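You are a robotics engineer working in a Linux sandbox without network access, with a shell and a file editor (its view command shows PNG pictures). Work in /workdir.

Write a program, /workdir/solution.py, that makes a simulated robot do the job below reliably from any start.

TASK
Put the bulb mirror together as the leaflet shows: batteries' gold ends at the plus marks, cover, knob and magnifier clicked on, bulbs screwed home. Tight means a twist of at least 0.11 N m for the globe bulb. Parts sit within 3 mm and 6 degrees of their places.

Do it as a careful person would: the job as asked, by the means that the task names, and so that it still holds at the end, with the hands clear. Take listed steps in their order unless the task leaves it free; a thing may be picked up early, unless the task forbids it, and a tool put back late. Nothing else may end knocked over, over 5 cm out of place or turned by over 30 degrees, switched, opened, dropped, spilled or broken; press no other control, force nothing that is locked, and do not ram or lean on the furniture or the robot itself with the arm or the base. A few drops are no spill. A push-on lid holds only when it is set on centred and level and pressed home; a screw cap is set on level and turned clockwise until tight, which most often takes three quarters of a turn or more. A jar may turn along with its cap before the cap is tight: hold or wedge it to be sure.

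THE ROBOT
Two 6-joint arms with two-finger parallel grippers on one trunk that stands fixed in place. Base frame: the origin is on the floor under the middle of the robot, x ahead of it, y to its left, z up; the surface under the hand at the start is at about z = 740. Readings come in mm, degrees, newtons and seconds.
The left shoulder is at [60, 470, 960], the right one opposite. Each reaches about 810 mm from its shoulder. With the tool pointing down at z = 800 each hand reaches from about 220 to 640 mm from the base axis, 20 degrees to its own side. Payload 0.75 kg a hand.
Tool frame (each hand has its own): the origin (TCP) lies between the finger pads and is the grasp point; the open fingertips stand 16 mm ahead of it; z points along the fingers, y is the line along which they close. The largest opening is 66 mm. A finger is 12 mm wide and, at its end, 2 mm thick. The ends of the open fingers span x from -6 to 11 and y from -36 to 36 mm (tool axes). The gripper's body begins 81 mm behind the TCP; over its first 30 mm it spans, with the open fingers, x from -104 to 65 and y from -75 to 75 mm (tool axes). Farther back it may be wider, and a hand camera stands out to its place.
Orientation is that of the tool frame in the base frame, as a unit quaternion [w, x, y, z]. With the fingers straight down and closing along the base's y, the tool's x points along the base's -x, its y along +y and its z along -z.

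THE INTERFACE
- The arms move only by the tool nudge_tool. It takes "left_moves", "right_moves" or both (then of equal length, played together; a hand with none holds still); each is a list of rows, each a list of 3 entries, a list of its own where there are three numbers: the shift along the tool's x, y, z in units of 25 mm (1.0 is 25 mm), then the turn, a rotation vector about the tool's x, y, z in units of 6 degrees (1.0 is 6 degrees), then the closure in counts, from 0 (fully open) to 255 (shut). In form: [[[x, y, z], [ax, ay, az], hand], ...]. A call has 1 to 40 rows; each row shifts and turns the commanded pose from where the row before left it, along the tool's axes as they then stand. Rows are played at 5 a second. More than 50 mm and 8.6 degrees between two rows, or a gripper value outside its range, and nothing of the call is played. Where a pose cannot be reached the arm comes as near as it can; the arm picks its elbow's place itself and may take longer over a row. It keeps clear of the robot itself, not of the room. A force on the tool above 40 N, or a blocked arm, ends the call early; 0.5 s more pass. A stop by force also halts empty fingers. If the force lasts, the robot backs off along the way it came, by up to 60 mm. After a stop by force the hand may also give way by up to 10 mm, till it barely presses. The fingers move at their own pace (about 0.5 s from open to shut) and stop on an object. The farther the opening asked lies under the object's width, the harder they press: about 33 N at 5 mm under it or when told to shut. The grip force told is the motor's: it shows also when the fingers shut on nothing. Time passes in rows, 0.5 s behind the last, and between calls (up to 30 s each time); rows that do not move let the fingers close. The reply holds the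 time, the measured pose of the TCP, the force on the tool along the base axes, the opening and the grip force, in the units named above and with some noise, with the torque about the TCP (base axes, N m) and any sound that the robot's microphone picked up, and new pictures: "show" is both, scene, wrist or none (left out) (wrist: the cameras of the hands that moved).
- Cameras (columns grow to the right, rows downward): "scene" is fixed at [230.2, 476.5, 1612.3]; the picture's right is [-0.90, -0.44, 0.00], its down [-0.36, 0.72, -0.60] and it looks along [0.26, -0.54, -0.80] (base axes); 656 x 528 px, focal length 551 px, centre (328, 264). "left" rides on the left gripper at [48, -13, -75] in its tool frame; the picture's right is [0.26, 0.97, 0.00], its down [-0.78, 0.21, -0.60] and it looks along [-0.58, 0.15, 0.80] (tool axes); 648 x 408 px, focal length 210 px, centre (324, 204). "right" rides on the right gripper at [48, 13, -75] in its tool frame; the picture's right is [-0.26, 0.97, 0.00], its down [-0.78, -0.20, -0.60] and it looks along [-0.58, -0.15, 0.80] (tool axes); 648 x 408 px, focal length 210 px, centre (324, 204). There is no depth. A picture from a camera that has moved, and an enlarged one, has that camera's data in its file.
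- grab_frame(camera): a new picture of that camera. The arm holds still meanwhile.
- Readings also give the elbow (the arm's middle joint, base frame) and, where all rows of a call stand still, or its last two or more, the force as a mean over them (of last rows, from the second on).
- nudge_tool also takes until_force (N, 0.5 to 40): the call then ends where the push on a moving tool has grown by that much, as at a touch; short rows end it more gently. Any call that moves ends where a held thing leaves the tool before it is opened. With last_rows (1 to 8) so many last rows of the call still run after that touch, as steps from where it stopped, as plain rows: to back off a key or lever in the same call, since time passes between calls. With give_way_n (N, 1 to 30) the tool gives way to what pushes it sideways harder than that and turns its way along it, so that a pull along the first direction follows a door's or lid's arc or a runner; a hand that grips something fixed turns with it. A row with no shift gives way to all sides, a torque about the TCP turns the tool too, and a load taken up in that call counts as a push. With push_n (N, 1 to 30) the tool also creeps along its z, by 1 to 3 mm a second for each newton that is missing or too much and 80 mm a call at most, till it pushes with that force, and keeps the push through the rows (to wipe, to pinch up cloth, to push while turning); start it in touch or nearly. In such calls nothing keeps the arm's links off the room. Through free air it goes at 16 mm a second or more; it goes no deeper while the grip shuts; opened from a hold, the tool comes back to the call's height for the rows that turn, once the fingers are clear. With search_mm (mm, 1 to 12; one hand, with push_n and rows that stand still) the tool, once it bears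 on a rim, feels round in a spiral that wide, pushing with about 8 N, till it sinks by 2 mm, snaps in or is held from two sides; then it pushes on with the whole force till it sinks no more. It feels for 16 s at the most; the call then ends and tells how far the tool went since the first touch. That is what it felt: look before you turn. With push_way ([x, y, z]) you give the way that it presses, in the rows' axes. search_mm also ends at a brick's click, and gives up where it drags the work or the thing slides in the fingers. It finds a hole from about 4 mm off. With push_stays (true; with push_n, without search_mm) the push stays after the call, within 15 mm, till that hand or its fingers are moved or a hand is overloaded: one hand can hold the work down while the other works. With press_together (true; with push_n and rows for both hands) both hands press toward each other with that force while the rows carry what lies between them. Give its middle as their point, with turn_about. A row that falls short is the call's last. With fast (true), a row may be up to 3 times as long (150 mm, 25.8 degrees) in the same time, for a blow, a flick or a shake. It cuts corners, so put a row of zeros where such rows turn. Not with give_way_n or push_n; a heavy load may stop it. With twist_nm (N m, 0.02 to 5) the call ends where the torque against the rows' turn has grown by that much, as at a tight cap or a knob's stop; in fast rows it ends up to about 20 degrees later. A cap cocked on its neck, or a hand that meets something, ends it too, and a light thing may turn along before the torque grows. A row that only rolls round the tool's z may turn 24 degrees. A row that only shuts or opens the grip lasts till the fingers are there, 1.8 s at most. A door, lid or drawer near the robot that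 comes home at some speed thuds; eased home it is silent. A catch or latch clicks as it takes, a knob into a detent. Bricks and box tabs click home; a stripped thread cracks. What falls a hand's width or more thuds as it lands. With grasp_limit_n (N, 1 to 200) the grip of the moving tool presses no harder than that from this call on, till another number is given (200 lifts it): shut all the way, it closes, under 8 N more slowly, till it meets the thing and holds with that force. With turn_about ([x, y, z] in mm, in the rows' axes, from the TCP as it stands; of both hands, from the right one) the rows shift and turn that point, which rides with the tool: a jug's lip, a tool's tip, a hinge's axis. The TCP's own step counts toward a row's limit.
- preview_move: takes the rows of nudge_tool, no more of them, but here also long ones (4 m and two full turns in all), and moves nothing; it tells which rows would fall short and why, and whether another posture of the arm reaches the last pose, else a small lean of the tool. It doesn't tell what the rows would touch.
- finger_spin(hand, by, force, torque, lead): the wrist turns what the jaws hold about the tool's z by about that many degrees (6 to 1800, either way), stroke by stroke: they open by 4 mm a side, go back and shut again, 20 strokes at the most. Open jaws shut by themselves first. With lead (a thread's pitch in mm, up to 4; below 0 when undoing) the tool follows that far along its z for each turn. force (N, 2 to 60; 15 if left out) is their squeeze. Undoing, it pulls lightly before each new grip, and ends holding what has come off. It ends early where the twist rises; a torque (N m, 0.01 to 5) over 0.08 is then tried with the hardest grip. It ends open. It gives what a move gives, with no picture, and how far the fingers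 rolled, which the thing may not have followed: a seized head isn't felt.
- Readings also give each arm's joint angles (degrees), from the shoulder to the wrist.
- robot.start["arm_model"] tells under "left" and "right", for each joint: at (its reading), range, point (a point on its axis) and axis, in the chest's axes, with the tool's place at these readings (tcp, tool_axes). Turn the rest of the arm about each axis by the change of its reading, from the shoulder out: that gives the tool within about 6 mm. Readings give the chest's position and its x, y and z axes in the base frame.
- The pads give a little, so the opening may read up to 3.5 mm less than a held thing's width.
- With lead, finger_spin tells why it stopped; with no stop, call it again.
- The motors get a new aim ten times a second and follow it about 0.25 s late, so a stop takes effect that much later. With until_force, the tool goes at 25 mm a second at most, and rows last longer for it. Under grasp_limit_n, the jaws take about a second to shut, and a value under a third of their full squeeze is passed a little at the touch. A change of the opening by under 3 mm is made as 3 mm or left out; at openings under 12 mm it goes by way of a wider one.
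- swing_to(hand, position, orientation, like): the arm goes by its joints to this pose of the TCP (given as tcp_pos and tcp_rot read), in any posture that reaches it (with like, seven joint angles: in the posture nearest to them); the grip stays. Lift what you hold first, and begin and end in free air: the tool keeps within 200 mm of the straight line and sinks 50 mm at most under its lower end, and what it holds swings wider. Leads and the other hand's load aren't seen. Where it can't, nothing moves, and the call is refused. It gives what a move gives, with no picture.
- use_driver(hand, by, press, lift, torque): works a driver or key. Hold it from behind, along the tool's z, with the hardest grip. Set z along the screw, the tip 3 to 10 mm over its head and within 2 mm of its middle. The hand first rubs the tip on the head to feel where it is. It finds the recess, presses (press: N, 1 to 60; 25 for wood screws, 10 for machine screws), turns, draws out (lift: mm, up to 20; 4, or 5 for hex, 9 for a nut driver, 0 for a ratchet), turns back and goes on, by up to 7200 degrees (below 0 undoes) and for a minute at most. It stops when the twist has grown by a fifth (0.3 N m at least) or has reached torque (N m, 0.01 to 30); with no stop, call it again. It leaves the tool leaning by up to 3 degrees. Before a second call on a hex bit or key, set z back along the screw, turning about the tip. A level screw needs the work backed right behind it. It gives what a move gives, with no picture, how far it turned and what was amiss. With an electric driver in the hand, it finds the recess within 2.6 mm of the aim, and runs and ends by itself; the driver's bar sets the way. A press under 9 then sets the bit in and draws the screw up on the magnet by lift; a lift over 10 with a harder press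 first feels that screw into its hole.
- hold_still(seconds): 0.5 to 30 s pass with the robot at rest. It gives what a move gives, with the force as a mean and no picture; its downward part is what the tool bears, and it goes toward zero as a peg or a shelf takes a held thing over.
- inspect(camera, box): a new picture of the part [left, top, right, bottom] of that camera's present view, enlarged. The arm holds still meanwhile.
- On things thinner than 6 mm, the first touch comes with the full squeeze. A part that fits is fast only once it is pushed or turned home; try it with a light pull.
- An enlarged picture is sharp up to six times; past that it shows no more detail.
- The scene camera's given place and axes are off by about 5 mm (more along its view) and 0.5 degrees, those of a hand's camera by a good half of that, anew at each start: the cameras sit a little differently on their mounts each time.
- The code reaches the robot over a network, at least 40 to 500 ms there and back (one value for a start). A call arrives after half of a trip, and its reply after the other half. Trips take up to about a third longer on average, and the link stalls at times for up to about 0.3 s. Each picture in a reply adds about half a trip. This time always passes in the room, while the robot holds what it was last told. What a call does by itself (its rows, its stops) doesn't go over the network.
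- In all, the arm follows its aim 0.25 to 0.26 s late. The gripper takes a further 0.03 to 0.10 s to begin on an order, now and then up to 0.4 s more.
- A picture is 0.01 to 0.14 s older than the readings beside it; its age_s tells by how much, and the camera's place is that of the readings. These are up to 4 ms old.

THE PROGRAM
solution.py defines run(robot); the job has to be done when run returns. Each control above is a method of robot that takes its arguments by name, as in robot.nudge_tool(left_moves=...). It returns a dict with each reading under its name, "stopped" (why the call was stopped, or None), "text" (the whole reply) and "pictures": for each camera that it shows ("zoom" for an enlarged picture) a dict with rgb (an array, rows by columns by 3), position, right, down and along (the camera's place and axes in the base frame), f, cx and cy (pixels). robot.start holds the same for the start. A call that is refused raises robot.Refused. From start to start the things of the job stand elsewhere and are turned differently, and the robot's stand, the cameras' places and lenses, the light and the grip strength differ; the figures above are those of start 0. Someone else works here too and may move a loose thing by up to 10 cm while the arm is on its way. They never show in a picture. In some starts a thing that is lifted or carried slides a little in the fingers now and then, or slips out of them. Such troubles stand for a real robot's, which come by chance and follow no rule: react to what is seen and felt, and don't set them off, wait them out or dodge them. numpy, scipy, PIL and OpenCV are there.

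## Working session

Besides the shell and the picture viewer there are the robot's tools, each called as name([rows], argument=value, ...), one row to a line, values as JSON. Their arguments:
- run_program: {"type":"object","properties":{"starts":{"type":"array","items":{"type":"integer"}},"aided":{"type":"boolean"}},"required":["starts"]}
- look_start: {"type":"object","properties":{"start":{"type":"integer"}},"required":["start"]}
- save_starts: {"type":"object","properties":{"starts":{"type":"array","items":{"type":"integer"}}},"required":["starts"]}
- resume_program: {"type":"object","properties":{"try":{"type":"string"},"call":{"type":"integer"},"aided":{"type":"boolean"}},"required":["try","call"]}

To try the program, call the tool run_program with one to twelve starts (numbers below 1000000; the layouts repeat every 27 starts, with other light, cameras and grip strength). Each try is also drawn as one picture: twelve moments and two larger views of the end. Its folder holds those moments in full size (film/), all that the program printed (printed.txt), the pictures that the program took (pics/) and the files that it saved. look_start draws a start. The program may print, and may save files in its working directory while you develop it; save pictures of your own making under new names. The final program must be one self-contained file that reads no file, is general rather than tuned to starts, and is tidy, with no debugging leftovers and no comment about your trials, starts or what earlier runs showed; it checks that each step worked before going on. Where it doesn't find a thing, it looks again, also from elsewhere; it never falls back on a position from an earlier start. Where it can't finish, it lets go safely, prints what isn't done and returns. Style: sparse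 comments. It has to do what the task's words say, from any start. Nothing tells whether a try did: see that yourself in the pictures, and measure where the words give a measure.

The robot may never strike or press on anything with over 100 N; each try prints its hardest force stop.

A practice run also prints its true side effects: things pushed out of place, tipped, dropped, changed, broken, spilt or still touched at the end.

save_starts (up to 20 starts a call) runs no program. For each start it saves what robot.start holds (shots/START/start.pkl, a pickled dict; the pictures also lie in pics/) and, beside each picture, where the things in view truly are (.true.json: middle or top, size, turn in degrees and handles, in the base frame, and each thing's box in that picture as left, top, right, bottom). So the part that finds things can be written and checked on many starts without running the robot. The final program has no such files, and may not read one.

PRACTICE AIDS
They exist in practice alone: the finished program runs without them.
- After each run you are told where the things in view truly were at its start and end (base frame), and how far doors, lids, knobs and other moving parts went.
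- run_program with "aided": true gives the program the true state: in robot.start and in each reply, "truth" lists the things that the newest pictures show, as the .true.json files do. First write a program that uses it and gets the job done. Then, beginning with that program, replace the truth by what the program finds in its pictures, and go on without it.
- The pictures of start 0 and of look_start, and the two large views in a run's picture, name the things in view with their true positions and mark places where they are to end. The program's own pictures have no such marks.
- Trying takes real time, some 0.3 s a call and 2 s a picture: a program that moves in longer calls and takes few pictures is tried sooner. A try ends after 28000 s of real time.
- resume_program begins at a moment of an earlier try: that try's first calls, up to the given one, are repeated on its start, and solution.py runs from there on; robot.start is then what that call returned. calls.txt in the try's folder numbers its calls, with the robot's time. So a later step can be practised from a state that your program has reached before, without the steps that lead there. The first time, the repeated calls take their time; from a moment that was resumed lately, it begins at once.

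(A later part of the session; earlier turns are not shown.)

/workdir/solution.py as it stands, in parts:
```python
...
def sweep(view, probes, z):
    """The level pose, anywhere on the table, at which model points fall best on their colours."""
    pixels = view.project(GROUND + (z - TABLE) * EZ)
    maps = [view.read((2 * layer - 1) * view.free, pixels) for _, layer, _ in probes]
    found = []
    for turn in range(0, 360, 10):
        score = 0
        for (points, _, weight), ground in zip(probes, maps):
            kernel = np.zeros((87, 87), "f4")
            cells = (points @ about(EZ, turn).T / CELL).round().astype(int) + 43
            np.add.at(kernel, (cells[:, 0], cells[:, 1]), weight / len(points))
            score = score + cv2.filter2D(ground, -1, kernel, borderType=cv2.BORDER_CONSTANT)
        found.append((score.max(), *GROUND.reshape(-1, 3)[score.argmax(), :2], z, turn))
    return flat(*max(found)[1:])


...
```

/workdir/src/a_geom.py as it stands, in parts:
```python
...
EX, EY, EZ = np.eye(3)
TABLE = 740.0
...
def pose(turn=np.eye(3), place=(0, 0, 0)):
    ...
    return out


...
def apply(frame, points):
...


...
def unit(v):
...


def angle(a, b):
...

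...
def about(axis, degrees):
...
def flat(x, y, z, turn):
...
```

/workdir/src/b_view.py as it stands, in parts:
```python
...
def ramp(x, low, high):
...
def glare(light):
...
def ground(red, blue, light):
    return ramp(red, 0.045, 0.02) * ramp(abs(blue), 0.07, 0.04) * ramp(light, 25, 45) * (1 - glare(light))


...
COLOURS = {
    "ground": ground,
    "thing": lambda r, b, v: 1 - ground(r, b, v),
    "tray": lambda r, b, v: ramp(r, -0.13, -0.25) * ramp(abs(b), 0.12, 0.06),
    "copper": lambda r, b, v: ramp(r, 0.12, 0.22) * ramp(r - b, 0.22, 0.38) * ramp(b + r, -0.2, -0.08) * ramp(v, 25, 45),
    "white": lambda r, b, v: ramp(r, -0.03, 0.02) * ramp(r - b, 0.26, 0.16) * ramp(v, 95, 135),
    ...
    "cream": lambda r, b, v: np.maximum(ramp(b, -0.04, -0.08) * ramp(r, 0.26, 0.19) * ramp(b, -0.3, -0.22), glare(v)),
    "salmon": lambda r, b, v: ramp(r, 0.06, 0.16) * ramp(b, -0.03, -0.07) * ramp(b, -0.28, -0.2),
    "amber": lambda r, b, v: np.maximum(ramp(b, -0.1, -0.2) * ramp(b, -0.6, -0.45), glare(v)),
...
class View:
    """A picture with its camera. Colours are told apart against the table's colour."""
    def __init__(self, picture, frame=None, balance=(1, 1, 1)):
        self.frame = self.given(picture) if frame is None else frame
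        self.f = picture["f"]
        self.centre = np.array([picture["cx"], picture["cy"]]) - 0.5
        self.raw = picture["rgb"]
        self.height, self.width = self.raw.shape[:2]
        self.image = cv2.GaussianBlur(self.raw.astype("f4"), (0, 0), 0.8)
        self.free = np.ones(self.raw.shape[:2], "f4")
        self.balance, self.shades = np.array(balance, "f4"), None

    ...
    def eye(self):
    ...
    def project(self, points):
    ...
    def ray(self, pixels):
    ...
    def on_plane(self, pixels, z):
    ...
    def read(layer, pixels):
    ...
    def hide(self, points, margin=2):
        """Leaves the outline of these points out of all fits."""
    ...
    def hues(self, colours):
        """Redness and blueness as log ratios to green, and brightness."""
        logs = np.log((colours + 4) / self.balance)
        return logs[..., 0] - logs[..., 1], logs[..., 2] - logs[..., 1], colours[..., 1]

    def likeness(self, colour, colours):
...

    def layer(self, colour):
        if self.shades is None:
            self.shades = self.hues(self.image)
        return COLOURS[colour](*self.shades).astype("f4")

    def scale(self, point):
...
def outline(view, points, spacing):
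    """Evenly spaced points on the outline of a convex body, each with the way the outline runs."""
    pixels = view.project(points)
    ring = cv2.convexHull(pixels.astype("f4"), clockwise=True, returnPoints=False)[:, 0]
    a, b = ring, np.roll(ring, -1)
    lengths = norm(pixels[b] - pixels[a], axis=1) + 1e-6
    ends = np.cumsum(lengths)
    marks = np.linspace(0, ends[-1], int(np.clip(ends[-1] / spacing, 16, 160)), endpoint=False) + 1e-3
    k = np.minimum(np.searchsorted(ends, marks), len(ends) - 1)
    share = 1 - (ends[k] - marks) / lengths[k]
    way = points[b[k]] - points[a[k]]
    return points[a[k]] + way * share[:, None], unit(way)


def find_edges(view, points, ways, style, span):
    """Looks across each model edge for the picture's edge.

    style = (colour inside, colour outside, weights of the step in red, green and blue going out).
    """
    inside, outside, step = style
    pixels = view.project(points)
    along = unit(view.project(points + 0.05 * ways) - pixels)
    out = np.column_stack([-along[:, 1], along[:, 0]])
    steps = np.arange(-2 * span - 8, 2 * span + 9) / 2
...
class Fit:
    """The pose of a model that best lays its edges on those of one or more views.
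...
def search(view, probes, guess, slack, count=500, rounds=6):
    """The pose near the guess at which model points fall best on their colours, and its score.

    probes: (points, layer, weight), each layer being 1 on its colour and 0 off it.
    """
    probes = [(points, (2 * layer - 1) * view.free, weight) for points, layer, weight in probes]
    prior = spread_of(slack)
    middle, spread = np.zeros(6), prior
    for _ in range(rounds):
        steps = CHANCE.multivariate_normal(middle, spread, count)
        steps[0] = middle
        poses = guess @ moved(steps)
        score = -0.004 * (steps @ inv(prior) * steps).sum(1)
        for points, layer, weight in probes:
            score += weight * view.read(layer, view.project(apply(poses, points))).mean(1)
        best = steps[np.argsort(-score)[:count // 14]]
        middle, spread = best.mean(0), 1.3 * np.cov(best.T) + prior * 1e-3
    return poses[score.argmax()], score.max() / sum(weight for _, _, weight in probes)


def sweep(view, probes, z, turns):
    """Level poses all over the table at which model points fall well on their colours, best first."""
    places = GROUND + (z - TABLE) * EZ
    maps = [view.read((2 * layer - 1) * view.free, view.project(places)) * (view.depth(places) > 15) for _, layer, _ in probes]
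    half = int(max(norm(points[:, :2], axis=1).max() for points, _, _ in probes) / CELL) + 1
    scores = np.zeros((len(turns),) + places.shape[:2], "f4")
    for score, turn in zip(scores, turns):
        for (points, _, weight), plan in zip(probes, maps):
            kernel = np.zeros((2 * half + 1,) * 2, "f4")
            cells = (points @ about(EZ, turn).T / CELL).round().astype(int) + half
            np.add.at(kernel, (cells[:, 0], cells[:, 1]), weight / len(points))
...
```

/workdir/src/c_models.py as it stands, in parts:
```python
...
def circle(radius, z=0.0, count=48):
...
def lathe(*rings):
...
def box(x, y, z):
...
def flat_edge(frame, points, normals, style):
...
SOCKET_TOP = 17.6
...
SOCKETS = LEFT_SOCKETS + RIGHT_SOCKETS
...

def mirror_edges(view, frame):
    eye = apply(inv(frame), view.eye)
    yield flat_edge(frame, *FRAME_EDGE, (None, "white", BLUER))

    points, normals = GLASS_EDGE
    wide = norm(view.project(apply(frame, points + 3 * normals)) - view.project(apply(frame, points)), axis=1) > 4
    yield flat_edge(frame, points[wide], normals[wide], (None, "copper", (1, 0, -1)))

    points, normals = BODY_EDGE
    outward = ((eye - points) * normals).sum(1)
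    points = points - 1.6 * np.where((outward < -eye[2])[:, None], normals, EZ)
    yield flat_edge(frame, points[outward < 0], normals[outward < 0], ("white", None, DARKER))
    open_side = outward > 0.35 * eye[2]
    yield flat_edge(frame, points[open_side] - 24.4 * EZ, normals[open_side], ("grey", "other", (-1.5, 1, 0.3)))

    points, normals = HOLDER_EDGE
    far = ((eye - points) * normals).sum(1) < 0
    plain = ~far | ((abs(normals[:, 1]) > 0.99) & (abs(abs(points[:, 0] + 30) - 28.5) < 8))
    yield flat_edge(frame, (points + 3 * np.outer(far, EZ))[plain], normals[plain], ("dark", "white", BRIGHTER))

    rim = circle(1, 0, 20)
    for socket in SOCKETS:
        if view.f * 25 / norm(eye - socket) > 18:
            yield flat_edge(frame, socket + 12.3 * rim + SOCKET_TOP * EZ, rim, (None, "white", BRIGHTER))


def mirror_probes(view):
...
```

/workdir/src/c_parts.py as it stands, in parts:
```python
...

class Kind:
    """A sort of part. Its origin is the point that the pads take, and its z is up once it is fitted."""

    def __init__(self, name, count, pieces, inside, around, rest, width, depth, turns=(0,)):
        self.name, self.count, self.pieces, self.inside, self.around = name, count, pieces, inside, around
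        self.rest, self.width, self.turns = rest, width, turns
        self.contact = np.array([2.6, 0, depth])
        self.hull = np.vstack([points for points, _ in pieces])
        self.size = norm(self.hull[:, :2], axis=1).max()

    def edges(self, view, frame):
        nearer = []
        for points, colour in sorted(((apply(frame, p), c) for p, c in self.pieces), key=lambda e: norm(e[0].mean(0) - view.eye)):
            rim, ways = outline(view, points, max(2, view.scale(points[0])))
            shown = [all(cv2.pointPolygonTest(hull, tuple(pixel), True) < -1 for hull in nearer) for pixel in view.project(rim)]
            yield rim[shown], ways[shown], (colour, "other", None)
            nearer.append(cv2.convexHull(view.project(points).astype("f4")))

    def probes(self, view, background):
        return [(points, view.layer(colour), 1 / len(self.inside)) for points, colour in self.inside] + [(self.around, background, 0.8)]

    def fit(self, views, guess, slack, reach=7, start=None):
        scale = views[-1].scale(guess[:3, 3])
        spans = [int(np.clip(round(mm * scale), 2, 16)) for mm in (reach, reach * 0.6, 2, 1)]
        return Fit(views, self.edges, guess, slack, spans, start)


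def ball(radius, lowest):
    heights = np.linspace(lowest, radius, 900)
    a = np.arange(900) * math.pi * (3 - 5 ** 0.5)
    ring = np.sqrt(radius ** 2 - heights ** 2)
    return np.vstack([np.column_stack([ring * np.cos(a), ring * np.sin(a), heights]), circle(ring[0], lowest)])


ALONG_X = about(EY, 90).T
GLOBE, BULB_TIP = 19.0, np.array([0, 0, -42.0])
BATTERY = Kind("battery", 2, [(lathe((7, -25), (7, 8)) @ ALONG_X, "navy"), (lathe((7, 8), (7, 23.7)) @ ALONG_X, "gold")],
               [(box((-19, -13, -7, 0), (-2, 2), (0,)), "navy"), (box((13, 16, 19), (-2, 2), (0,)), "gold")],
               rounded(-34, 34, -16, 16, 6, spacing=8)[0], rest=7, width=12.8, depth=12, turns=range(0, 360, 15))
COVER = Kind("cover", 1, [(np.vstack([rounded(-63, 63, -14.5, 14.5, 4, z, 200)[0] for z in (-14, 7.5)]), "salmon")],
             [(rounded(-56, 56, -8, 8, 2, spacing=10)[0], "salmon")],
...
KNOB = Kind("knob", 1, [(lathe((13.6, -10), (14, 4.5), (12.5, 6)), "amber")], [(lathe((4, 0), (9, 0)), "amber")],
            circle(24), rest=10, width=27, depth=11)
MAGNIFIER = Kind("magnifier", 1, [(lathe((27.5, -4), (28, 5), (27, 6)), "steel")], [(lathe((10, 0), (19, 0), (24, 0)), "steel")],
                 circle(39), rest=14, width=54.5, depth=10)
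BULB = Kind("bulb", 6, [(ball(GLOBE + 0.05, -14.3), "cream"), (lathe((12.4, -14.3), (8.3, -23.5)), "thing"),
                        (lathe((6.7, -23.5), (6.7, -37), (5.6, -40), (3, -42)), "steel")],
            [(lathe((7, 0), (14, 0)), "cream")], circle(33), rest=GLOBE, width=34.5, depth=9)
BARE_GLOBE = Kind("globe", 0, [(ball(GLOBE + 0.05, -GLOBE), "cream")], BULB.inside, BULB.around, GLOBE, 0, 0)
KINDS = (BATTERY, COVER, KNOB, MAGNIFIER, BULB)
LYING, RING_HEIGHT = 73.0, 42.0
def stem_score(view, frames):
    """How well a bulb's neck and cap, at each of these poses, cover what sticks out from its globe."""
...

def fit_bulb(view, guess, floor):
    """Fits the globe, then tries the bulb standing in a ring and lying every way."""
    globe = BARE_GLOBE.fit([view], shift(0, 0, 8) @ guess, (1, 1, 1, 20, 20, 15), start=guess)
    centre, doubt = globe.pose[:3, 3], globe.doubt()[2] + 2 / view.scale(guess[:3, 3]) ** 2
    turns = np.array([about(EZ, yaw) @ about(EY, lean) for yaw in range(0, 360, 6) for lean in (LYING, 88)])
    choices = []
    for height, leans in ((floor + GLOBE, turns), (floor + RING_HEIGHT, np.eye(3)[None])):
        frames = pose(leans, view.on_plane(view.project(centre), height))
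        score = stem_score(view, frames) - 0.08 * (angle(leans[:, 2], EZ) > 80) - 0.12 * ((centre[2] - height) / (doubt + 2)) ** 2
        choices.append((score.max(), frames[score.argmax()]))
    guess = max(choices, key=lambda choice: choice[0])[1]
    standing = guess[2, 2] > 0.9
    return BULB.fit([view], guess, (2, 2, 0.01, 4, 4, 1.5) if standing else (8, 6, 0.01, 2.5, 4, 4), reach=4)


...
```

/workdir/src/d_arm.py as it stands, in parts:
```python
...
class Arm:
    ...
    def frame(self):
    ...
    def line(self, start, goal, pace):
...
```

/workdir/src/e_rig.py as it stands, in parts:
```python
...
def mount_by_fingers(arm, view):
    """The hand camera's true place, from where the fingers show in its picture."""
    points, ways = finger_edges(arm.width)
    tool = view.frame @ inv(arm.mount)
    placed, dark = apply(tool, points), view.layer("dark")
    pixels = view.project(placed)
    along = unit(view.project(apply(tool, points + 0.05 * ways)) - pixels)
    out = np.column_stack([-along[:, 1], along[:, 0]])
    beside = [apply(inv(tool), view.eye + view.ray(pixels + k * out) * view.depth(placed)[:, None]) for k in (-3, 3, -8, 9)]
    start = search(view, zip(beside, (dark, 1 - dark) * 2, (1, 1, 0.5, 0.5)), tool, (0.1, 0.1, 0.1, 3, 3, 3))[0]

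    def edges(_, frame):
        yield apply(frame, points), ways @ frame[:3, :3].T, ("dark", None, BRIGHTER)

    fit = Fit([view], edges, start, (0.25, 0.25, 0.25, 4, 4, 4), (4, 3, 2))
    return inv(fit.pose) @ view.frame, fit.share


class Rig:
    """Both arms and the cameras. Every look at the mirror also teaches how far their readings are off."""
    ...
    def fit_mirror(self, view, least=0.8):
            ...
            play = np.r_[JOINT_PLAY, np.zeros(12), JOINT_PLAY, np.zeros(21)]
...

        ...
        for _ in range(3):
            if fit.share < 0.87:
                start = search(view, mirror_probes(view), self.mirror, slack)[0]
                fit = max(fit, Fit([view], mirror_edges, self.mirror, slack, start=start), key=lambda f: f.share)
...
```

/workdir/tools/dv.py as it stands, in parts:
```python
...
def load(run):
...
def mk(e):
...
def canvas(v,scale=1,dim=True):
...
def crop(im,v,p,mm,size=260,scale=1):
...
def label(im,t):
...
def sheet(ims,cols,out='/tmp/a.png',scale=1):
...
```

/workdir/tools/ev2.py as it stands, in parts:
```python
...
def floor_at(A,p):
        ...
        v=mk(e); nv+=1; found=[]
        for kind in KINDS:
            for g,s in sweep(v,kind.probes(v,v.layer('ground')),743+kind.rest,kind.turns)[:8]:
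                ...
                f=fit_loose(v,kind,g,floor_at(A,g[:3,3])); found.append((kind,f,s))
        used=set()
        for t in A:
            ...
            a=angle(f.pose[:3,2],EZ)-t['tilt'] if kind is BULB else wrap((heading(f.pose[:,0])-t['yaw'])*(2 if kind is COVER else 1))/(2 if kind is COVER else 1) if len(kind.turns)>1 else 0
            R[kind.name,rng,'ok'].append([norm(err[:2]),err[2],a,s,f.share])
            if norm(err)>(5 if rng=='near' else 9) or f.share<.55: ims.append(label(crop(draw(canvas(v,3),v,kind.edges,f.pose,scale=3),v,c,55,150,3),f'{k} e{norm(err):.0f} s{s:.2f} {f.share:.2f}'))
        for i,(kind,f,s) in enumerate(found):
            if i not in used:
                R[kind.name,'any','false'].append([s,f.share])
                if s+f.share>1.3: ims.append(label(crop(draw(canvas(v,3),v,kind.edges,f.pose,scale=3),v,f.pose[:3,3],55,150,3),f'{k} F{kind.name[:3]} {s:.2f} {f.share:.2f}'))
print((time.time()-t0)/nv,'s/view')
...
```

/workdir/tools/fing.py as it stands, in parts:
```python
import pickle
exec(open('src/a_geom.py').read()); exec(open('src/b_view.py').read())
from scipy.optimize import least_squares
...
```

View /tmp/a.png

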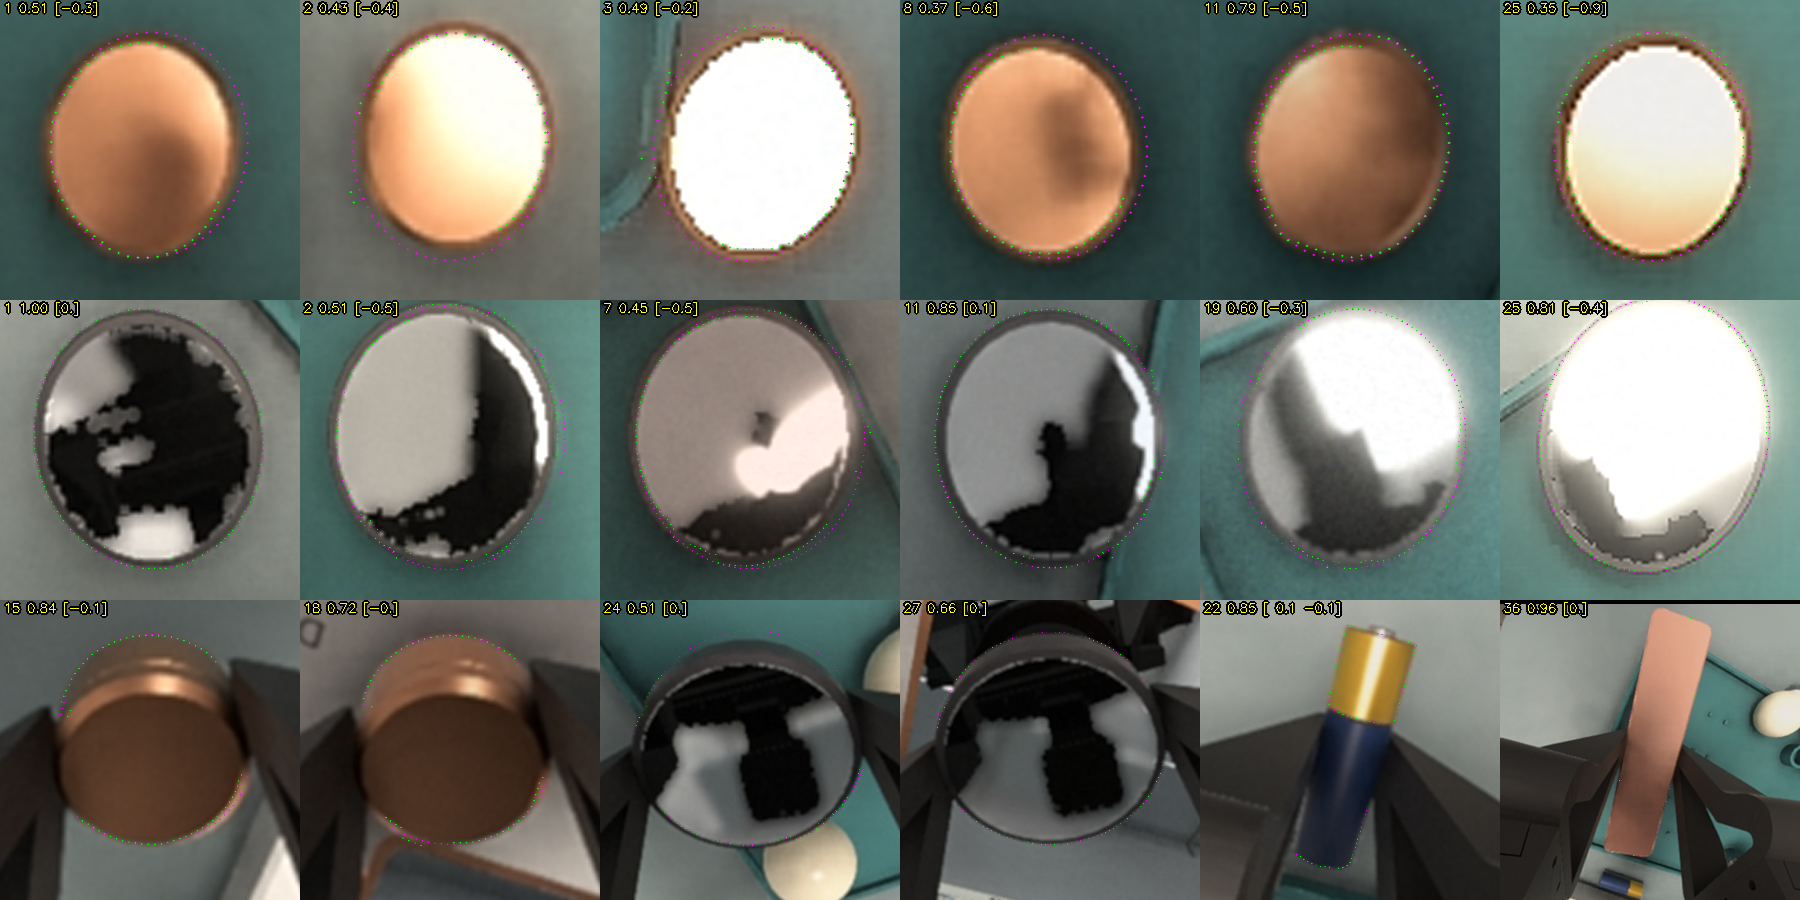

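```bash
cd /workdir && python - <<'E'
s=open('src/b_view.py').read()
s=s.replace('''    return ramp(red, 0.045, 0.02) * ramp(abs(blue), 0.07, 0.04) * ramp(light, 25, 45) * (1 - glare(light))
''','''    lit = np.maximum(ramp(light, 25, 45), ramp(red, -0.05, -0.12))
    return ramp(red, 0.045, 0.02) * ramp(abs(blue), 0.07, 0.04) * lit * (1 - glare(light))
''')
s=s.replace('''def find_edges(view, points, ways, style, span):
''','''def across(view, points, ways):
    """Where edge points show in the picture, with the ways along and out of the edge there."""
    pixels = view.project(points)
    along = unit(view.project(points + 0.05 * ways) - pixels)
    return pixels, along, np.column_stack([-along[:, 1], along[:, 0]])


def beside(view, points, ways, mm):
    """Points that show this far outside an edge."""
    pixels, _, out = across(view, points, ways)
    depth = view.depth(points)[:, None]
    return view.eye + view.ray(pixels + mm * out * view.f / depth) * depth


def find_edges(view, points, ways, style, span):
''').replace('''    pixels = view.project(points)
    along = unit(view.project(points + 0.05 * ways) - pixels)
    out = np.column_stack([-along[:, 1], along[:, 0]])
    steps =''','''    pixels, along, out = across(view, points, ways)
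    steps =''')
s=s.replace('''    def layer(self, colour):
        if self.shades is None:
            self.shades = self.hues(self.image)
        return COLOURS[colour](*self.shades).astype("f4")
''','''    def layer(self, colour):
        if colour not in self.layers:
            self.layers[colour] = self.likeness(colour, self.image).astype("f4")
        return self.layers[colour]
''').replace('self.balance, self.shades = np.array(balance, "f4"), None','self.balance, self.layers = np.array(balance, "f4"), {}')
s=s.replace('''    return poses[score.argmax()], score.max() / sum(weight for _, _, weight in probes)
''','''    return poses[score.argmax()]


def agreement(view, probes, frame):
    """How well model points fall on their colours, from -1 to 1. It is less where over a third is hidden."""
    score = shown = total = 0
    for points, layer, weight in probes:
        pixels = view.project(apply(frame, points))
        free = view.read(view.free, pixels)
        score += weight * ((2 * view.read(layer, pixels) - 1) * free).mean()
        shown, total = shown + weight * free.mean(), total + weight
    return score / max(shown, 0.65 * total)
''').replace("at which model points fall best on their colours, and its score.","at which model points fall best on their colours.")
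open('src/b_view.py','w').write(s)
s=open('src/e_rig.py').read()
a=s.index('    placed, dark = apply(tool'); b=s.index('    def edges(_, frame)')
s=s[:a]+'''    dark = view.layer("dark")
    marks = [apply(inv(tool), beside(view, apply(tool, points), ways @ tool[:3, :3].T, mm)) for mm in (-1, 1, -2.7, 3)]
    start = search(view, list(zip(marks, (dark, 1 - dark) * 2, (1, 1, 0.5, 0.5))), tool, (0.1, 0.1, 0.1, 3, 3, 3))

'''+s[b:]
s=s.replace("start = search(view, mirror_probes(view), self.mirror, slack)[0]","start = search(view, mirror_probes(view), self.mirror, slack)")
open('src/e_rig.py','w').write(s)
s=open('src/c_parts.py').read()
a=s.index('class Kind'); b=s.index('def ball(')
s=s[:a]+'''class Kind:
    """A sort of part. Its origin is the point that the pads take, and its z is up once it is fitted.

    pieces: convex bodies with their colours; inside, around: marks for finding it on the table;
    rest: the origin's height over the surface; depth: where along the tool's z the pads take it.
    """

    def __init__(self, name, count, pieces, inside, around, rest, width, depth, turns=(0,), face=None):
        self.name, self.count, self.pieces, self.inside, self.around = name, count, pieces, inside, around
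        self.rest, self.width, self.turns, self.face = rest, width, turns, face
        self.contact = np.array([2.6, 0, depth])
        self.hull = np.vstack([points for points, _ in pieces])
        self.size = norm(self.hull[:, :2], axis=1).max()

    def outlines(self, view, frame):
        nearer = []
        placed = [(apply(frame, points), colour) for points, colour in self.pieces]
        for points, colour in sorted(placed, key=lambda piece: norm(piece[0].mean(0) - view.eye)):
            rim, ways = outline(view, points, max(2, 1.2 * view.scale(points[0])))
            shown = [all(cv2.pointPolygonTest(hull, tuple(pixel), True) < -1 for hull in nearer) for pixel in view.project(rim)]
            nearer.append(cv2.convexHull(view.project(points).astype("f4")))
            if any(shown):
                yield rim[shown], ways[shown], (colour, "other", None)

    def edges(self, view, frame):
        if self.face is None:
            yield from self.outlines(view, frame)
            return
        yield flat_edge(frame, self.face, unit(self.face * [1, 1, 0]), (None, None, None))
        face = cv2.convexHull(view.project(apply(frame, self.face)).astype("f4"))
        for rim, ways, style in self.outlines(view, frame):
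            apart = [cv2.pointPolygonTest(face, tuple(pixel), True) < -3.5 for pixel in view.project(rim)]
            yield rim[apart], ways[apart], style

    def probes(self, view, frame):
        """Marks just inside and outside the part's outline, as it shows at this pose."""
        probes = []
        for rim, ways, (colour, _, _) in self.outlines(view, frame):
            for offsets, layer in (((-1.5, -4), view.layer(colour)), ((1.5, 4), 1 - view.layer(colour))):
                marks = np.vstack([beside(view, rim[::3], ways[::3], mm) for mm in offsets])
                probes.append((apply(inv(frame), marks), layer, len(marks) / 100))
        return probes

    def seek(self, view, guess, slack):
        return search(view, self.probes(view, guess), guess, slack, count=280, rounds=5)

    def fit(self, views, guess, slack, start=None):
        scale = views[-1].scale(guess[:3, 3])
        return Fit(views, self.edges, guess, slack, [int(np.clip(round(mm * scale), 2, 12)) for mm in (2.4, 1.4, 0.9)], start)


'''+s[b:]
s=s.replace('circle(24), rest=10, width=27, depth=11)','circle(24), rest=10, width=27, depth=11, face=circle(12.7, 6))')
s=s.replace('circle(39), rest=14, width=54.5, depth=10)','circle(39), rest=14, width=54.5, depth=10, face=circle(26, 6, 72))')
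a=s.index('def fit_bulb(')
s=s[:a]+'''def bulb_guess(view, guess, floor):
    """Fits the globe, then tries the bulb standing in a ring and lying every way."""
    slack = (0.01, 0.01, 0.01, 9, 9, 13)
    guess = pose(place=view.on_plane(view.project(guess[:3, 3]), floor + GLOBE + 9))
    globe = BARE_GLOBE.fit([view], guess, slack, BARE_GLOBE.seek(view, guess, slack))
    centre, doubt = globe.pose[:3, 3], globe.doubt()[2] + 2 + 2 / view.scale(guess[:3, 3]) ** 2
    turns = np.array([about(EZ, yaw) @ about(EY, lean) for yaw in range(0, 360, 6) for lean in (LYING, 88)])
    choices = []
    for height, leans in ((floor + GLOBE, turns), (floor + RING_HEIGHT, np.eye(3)[None])):
        frames = pose(leans, view.on_plane(view.project(centre), height))
        score = stem_score(view, frames) - 0.08 * (angle(leans[:, 2], EZ) > 80) - 0.12 * ((centre[2] - height) / doubt) ** 2
        choices.append((score.max(), frames[score.argmax()]))
    return max(choices, key=lambda choice: choice[0])[1]


def rest_slack(kind, frame):
    """How far a part that lies on a known surface may be off a guess."""
    if kind is BULB:
        return (2, 2, 0.01, 4, 4, 2) if frame[2, 2] > 0.9 else (8, 6, 0.01, 2, 4, 4)
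    return 0.3, 0.3, 8 if len(kind.turns) > 1 else 0.01, 6, 6, 1.2


def spot(view, kinds, floor_under, background):
    """The loose parts in a view, as (kind, pose, score). Those found are left hidden in it."""
    found = []
    for _ in range(2):
        choices, before = [], len(found)
        for kind in kinds:
            marks = [(points, view.layer(colour), 1 / len(kind.inside)) for points, colour in kind.inside]
            marks.append((kind.around, background, 0.8))
            for guess, _ in sweep(view, marks, TABLE + 3 + kind.rest, kind.turns)[:kind.count + 2]:
                place = guess[:3, 3]
                if norm(place - view.eye) > 2.4 * view.f or angle(view.eye - place, EZ) > 58 or agreement(view, marks, guess) < 0.58:
                    continue
                floor = floor_under(place)
                if kind is BULB:
                    guess = start = bulb_guess(view, guess, floor)
                else:
                    guess = pose(guess[:3, :3], view.on_plane(view.project(place), floor + kind.rest))
                    start = kind.seek(view, guess, rest_slack(kind, guess))
                fit = kind.fit([view], guess, rest_slack(kind, guess), start)
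                choices.append((kind, fit, (BARE_GLOBE if kind is BULB else kind).probes(view, fit.pose)))
        while choices:
            scores = [0.75 * agreement(view, probes, fit.pose) + 0.25 * fit.share for _, fit, probes in choices]
            kind, fit, _ = choices.pop(np.argmax(scores))
            if max(scores) > 0.55:
                found.append((kind, fit.pose, max(scores)))
                hide_part(view, kind, fit.pose)
        kinds = [BULB] if any(kind is BULB for kind, _, _ in found[before:]) else []
    return found


def hide_part(view, kind, frame, margin=2):
    for points, _ in kind.pieces:
        view.hide(apply(frame, points), margin)
'''
open('src/c_parts.py','w').write(s)
s=open('src/c_models.py').read()
s=s.replace('''def mirror_edges(''','''def hide_mirror(view, frame):
    view.hide(apply(frame, box((-150, 150), (-118, 118), (-26, 0))))
    for socket in SOCKETS:
        view.hide(apply(frame, socket + lathe((12.5, 0), (12.5, SOCKET_TOP))))
    view.hide(apply(frame, box((-90, 30), (-103, -81), (0, 15))))


def mirror_edges(''')
open('src/c_models.py','w').write(s)
s=open('tools/ev2.py').read()
a=s.index("        for kind in KINDS:"); b=s.index("        used=set()")
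s=s[:a]+'''        M=[flat(*t['centre'][:2],766,t['yaw']) for t in A if t['name']=='bulb mirror'][0]; hide_mirror(v,M); free=v.free.copy()
        for kind,T,s in spot(v,KINDS,lambda p:floor_at(A,p),v.layer('ground')):
            f=type('F',(),{})(); f.pose=T; f.share=s; found.append((kind,f,s))
        v.free=free
'''+s[b:]
s=s.replace("s+f.share>1.3","1").replace("or f.share<.55","or abs(a)>14").replace(",s,f.share])",",s])").replace("[s,f.share]","[s]").replace(" {f.share:.2f}","").replace("s{s:.2f}","s{s:.2f} a{a:.0f}")
open('tools/ev2.py','w').write(s)
E
python tools/ev2.py 1 | sed 's/  */ /g'
```

```text
0.5761206443673872 s/view
battery far miss 1
battery far ok 47 [0.8 1.4 3.6] [-0.5 -0.1 0.1] [-1. 0. 1.9] [0.73 0.85 0.92]
battery near miss 1
battery near ok 31 [0.7 1.2 2.3] [-1.1 -0.2 0.5] [-1. 0. 1.1] [0.88 0.93 0.99]
bulb any false 1 [0.66 0.66 0.66]
bulb far miss 8
bulb far ok 117 [0.4 1.4 3.3] [-1.7 0.2 2.8] [-5. -1. 9.] [0.58 0.75 0.91]
bulb near miss 1
bulb near ok 130 [0.4 1.2 2.9] [-2.4 0.2 2.2] [-5.6 -1.6 3.6] [0.7 0.88 1. ]
cover far miss 1
cover far ok 9 [0.6 1.8 3.5] [-1.6 -1.1 -0.4] [-0.8 -0.1 0.4] [0.84 0.91 0.94]
knob far miss 1
knob far ok 22 [0.6 1.3 2.8] [-0.4 -0. 0.6] [0. 0. 0.] [0.68 0.87 0.97]
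knob near miss 2
knob near ok 15 [0.2 0.9 2. ] [-0.8 0.2 0.5] [0. 0. 0.] [0.67 0.9 0.99]
magnifier any false 1 [0.55 0.55 0.55]
magnifier far ok 13 [0.3 1.6 3.8] [-1.4 -0.7 0.4] [0. 0. 0.] [0.66 0.84 0.96]
magnifier near ok 9 [0.4 2. 3.5] [-1.3 -0.9 -0.4] [0. 0. 0.] [0.85 0.93 0.96]
35
```

View /tmp/a.png

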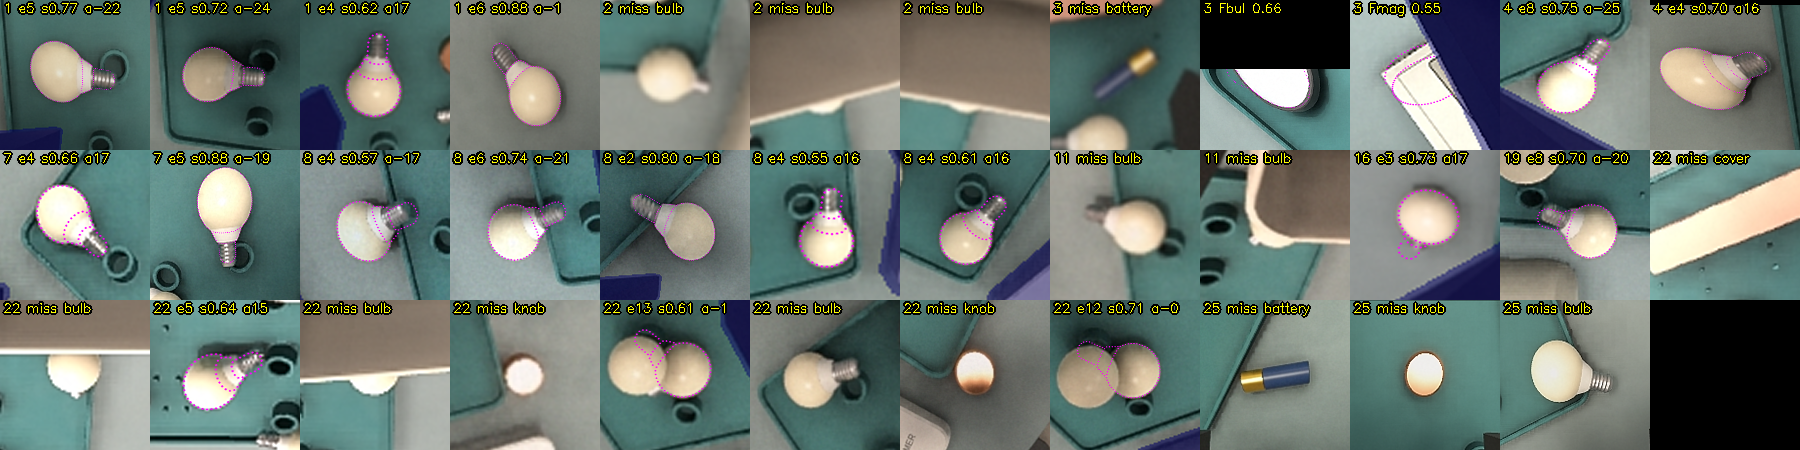

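```bash
cd /workdir && python - <<'E'
s=open('src/b_view.py').read()
s=s.replace("return logs[..., 0] - logs[..., 1], logs[..., 2] - logs[..., 1], colours[..., 1]","return logs[..., 0] - logs[..., 1], logs[..., 2] - logs[..., 1], colours[..., 1] * 255 / self.white")
s=s.replace('''        self.free = np.ones(''','''        self.white = max(228, self.image[..., 1].max())
        self.free = np.ones(''')
s=s.replace('''"salmon": lambda r, b, v: ramp(r, 0.06, 0.16) * ramp(b, -0.03, -0.07) * ramp(b, -0.28, -0.2),''','''"salmon": lambda r, b, v: np.maximum(ramp(r + v / 1500, 0.2, 0.27) * ramp(b, -0.03, -0.07) * ramp(b, -0.28, -0.2), glare(v)),''')
open('src/b_view.py','w').write(s)
E
cat > /tmp/v1.py <<'E'
exec(open('/workdir/tools/dv.py').read())
for k,name,kind in ((25,'battery',BATTERY),(25,'globe',BULB),(22,'globe',BULB),(22,'knob',KNOB)):
    d=load(f'016_start{k}')
    for e in d['views']:
        if e['tag'].startswith('hover') and name in e['tag'] and 'cover' not in e['tag']:
            v=mk(e); c=np.array(e['part']['centre'])
            marks = [(points, v.layer(colour), 1 / len(kind.inside)) for points, colour in kind.inside]+[(kind.around, v.layer('ground'), 0.8)]
            for g,s in sweep(v,marks,743+kind.rest,kind.turns)[:8]:
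                if norm(g[:2,3]-c[:2])>25: continue
                fl=740 if e['part']['centre'][2] in(747,748,755) else 745
                if kind is BULB: g=st=bulb_guess(v,g,fl)
                else: g=pose(g[:3,:3],v.on_plane(v.project(g[:3,3]),fl+kind.rest)); st=kind.seek(v,g,rest_slack(kind,g))
                f=kind.fit([v],g,rest_slack(kind,g),st)
                print(k,name,c,round(s,2),(g[:3,3]-c).round(),(f.pose[:3,3]-c).round(),round(f.share,2),round(agreement(v,(BARE_GLOBE if kind is BULB else kind).probes(v,f.pose),f.pose),2),v.white.round() if hasattr(v.white,'round') else v.white)
E
python /tmp/v1.py; python tools/ev2.py 1 | sed 's/  */ /g' | grep -v ok
```

```text
25 battery [496. 406. 747.] 0.83 [4. 4. 0.] [2. 1. 0.] 0.97 0.96 255.0
25 battery [360. 122. 747.] 0.85 [-0.  3.  0.] [-0.  1. -1.] 0.99 0.97 238.0
25 globe [655. 348. 762.] 0.94 [-8. -8.  2.] [-7. -7.  2.] 0.9 0.87 241.0
25 globe [571. 270. 775.] 1.0 [ 1.  0. 12.] [ 1.  0. 12.] 1.0 0.99 255.0
25 globe [566. 205. 775.] 1.0 [ 1.  0. 12.] [ 1.  0. 12.] 1.0 1.0 255.0
25 globe [ 513. -222.  755.] 0.62 [-11.  -4.   4.] [-10.  -5.   3.] 0.67 0.97 247.0
25 globe [ 560. -365.  775.] 1.0 [-1. -1. 12.] [-1. -1. 11.] 1.0 0.99 250.0
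25 globe [ 637. -448.  762.] 0.96 [-10.   6.   2.] [-10.   6.   1.] 0.84 0.9 234.0
22 globe [639. 282. 760.] 0.93 [-1. 11.  4.] [-1. 11.  3.] 0.88 0.98 255.0
22 globe [530. 231. 760.] 0.96 [-10.  -4.   4.] [-10.  -4.   3.] 0.83 0.97 255.0
22 globe [574. 148. 762.] 0.94 [12. -1.  2.] [12. -1.  1.] 0.88 0.93 255.0
22 globe [ 553. -386.  760.] 0.78 [-9. -4.  4.] [-9. -4.  4.] 0.65 0.71 242.0
22 globe [ 560. -415.  775.] 0.81 [ 1.  0. 12.] [ 1.  0. 14.] 0.77 0.72 231.0
22 globe [ 572. -499.  764.] 0.96 [13. -2.  0.] [13. -2.  1.] 0.8 0.78 235.0
22 knob [ 371. -330.  748.] 0.86 [-1.  0.  2.] [ 1. -1.  2.] 0.92 0.66 237.0
0.579532128836721 s/view
battery far miss 1
battery near miss 1
bulb any false 1 [0.67 0.67 0.67]
bulb far miss 7
27
```

```bash
cd /workdir && cat > /tmp/v1.py <<'E'
exec(open('/workdir/tools/dv.py').read())
class R:
    def __init__(s,k): s.start=pickle.load(open(f'/workdir/shots/{k}/start.pkl','rb'))
BOXES=[((-26,30),(-52,52),(-112,-78)),((-104,-20),(-24,24),(-125,-70)),((25,66),(-28,28),(-112,-70)),((-36,36),(-36,36),(-215,-110))]
ims=[]
for k,side in ((3,0),(3,1),(9,0),(23,0),(8,1),(13,0),(19,0),(24,0),(25,0),(18,0)):
    rig=Rig(R(k)); a=rig.arms[side]; v=View(rig.overview); S=5; im=(255*(canvas(v,S,False)/255.)**.55).astype('u1'); T=a.frame
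    for b,col in zip(BOXES,((255,0,0),(0,255,0),(0,128,255),(255,255,0))):
        P=(v.project(apply(T,box(*b)))+.5)*S
        for i in range(8):
            for j in (1,2,4):
                if not i&j: cv2.line(im,tuple(P[i].astype(int)),tuple(P[i|j].astype(int)),col,2)
    ims.append(label(crop(im,v,apply(T,[-15,0,-95]),140,380,S),f'{k} {side}'))
sheet(ims,5)
E
python /tmp/v1.py
```

```text
(no output)
```

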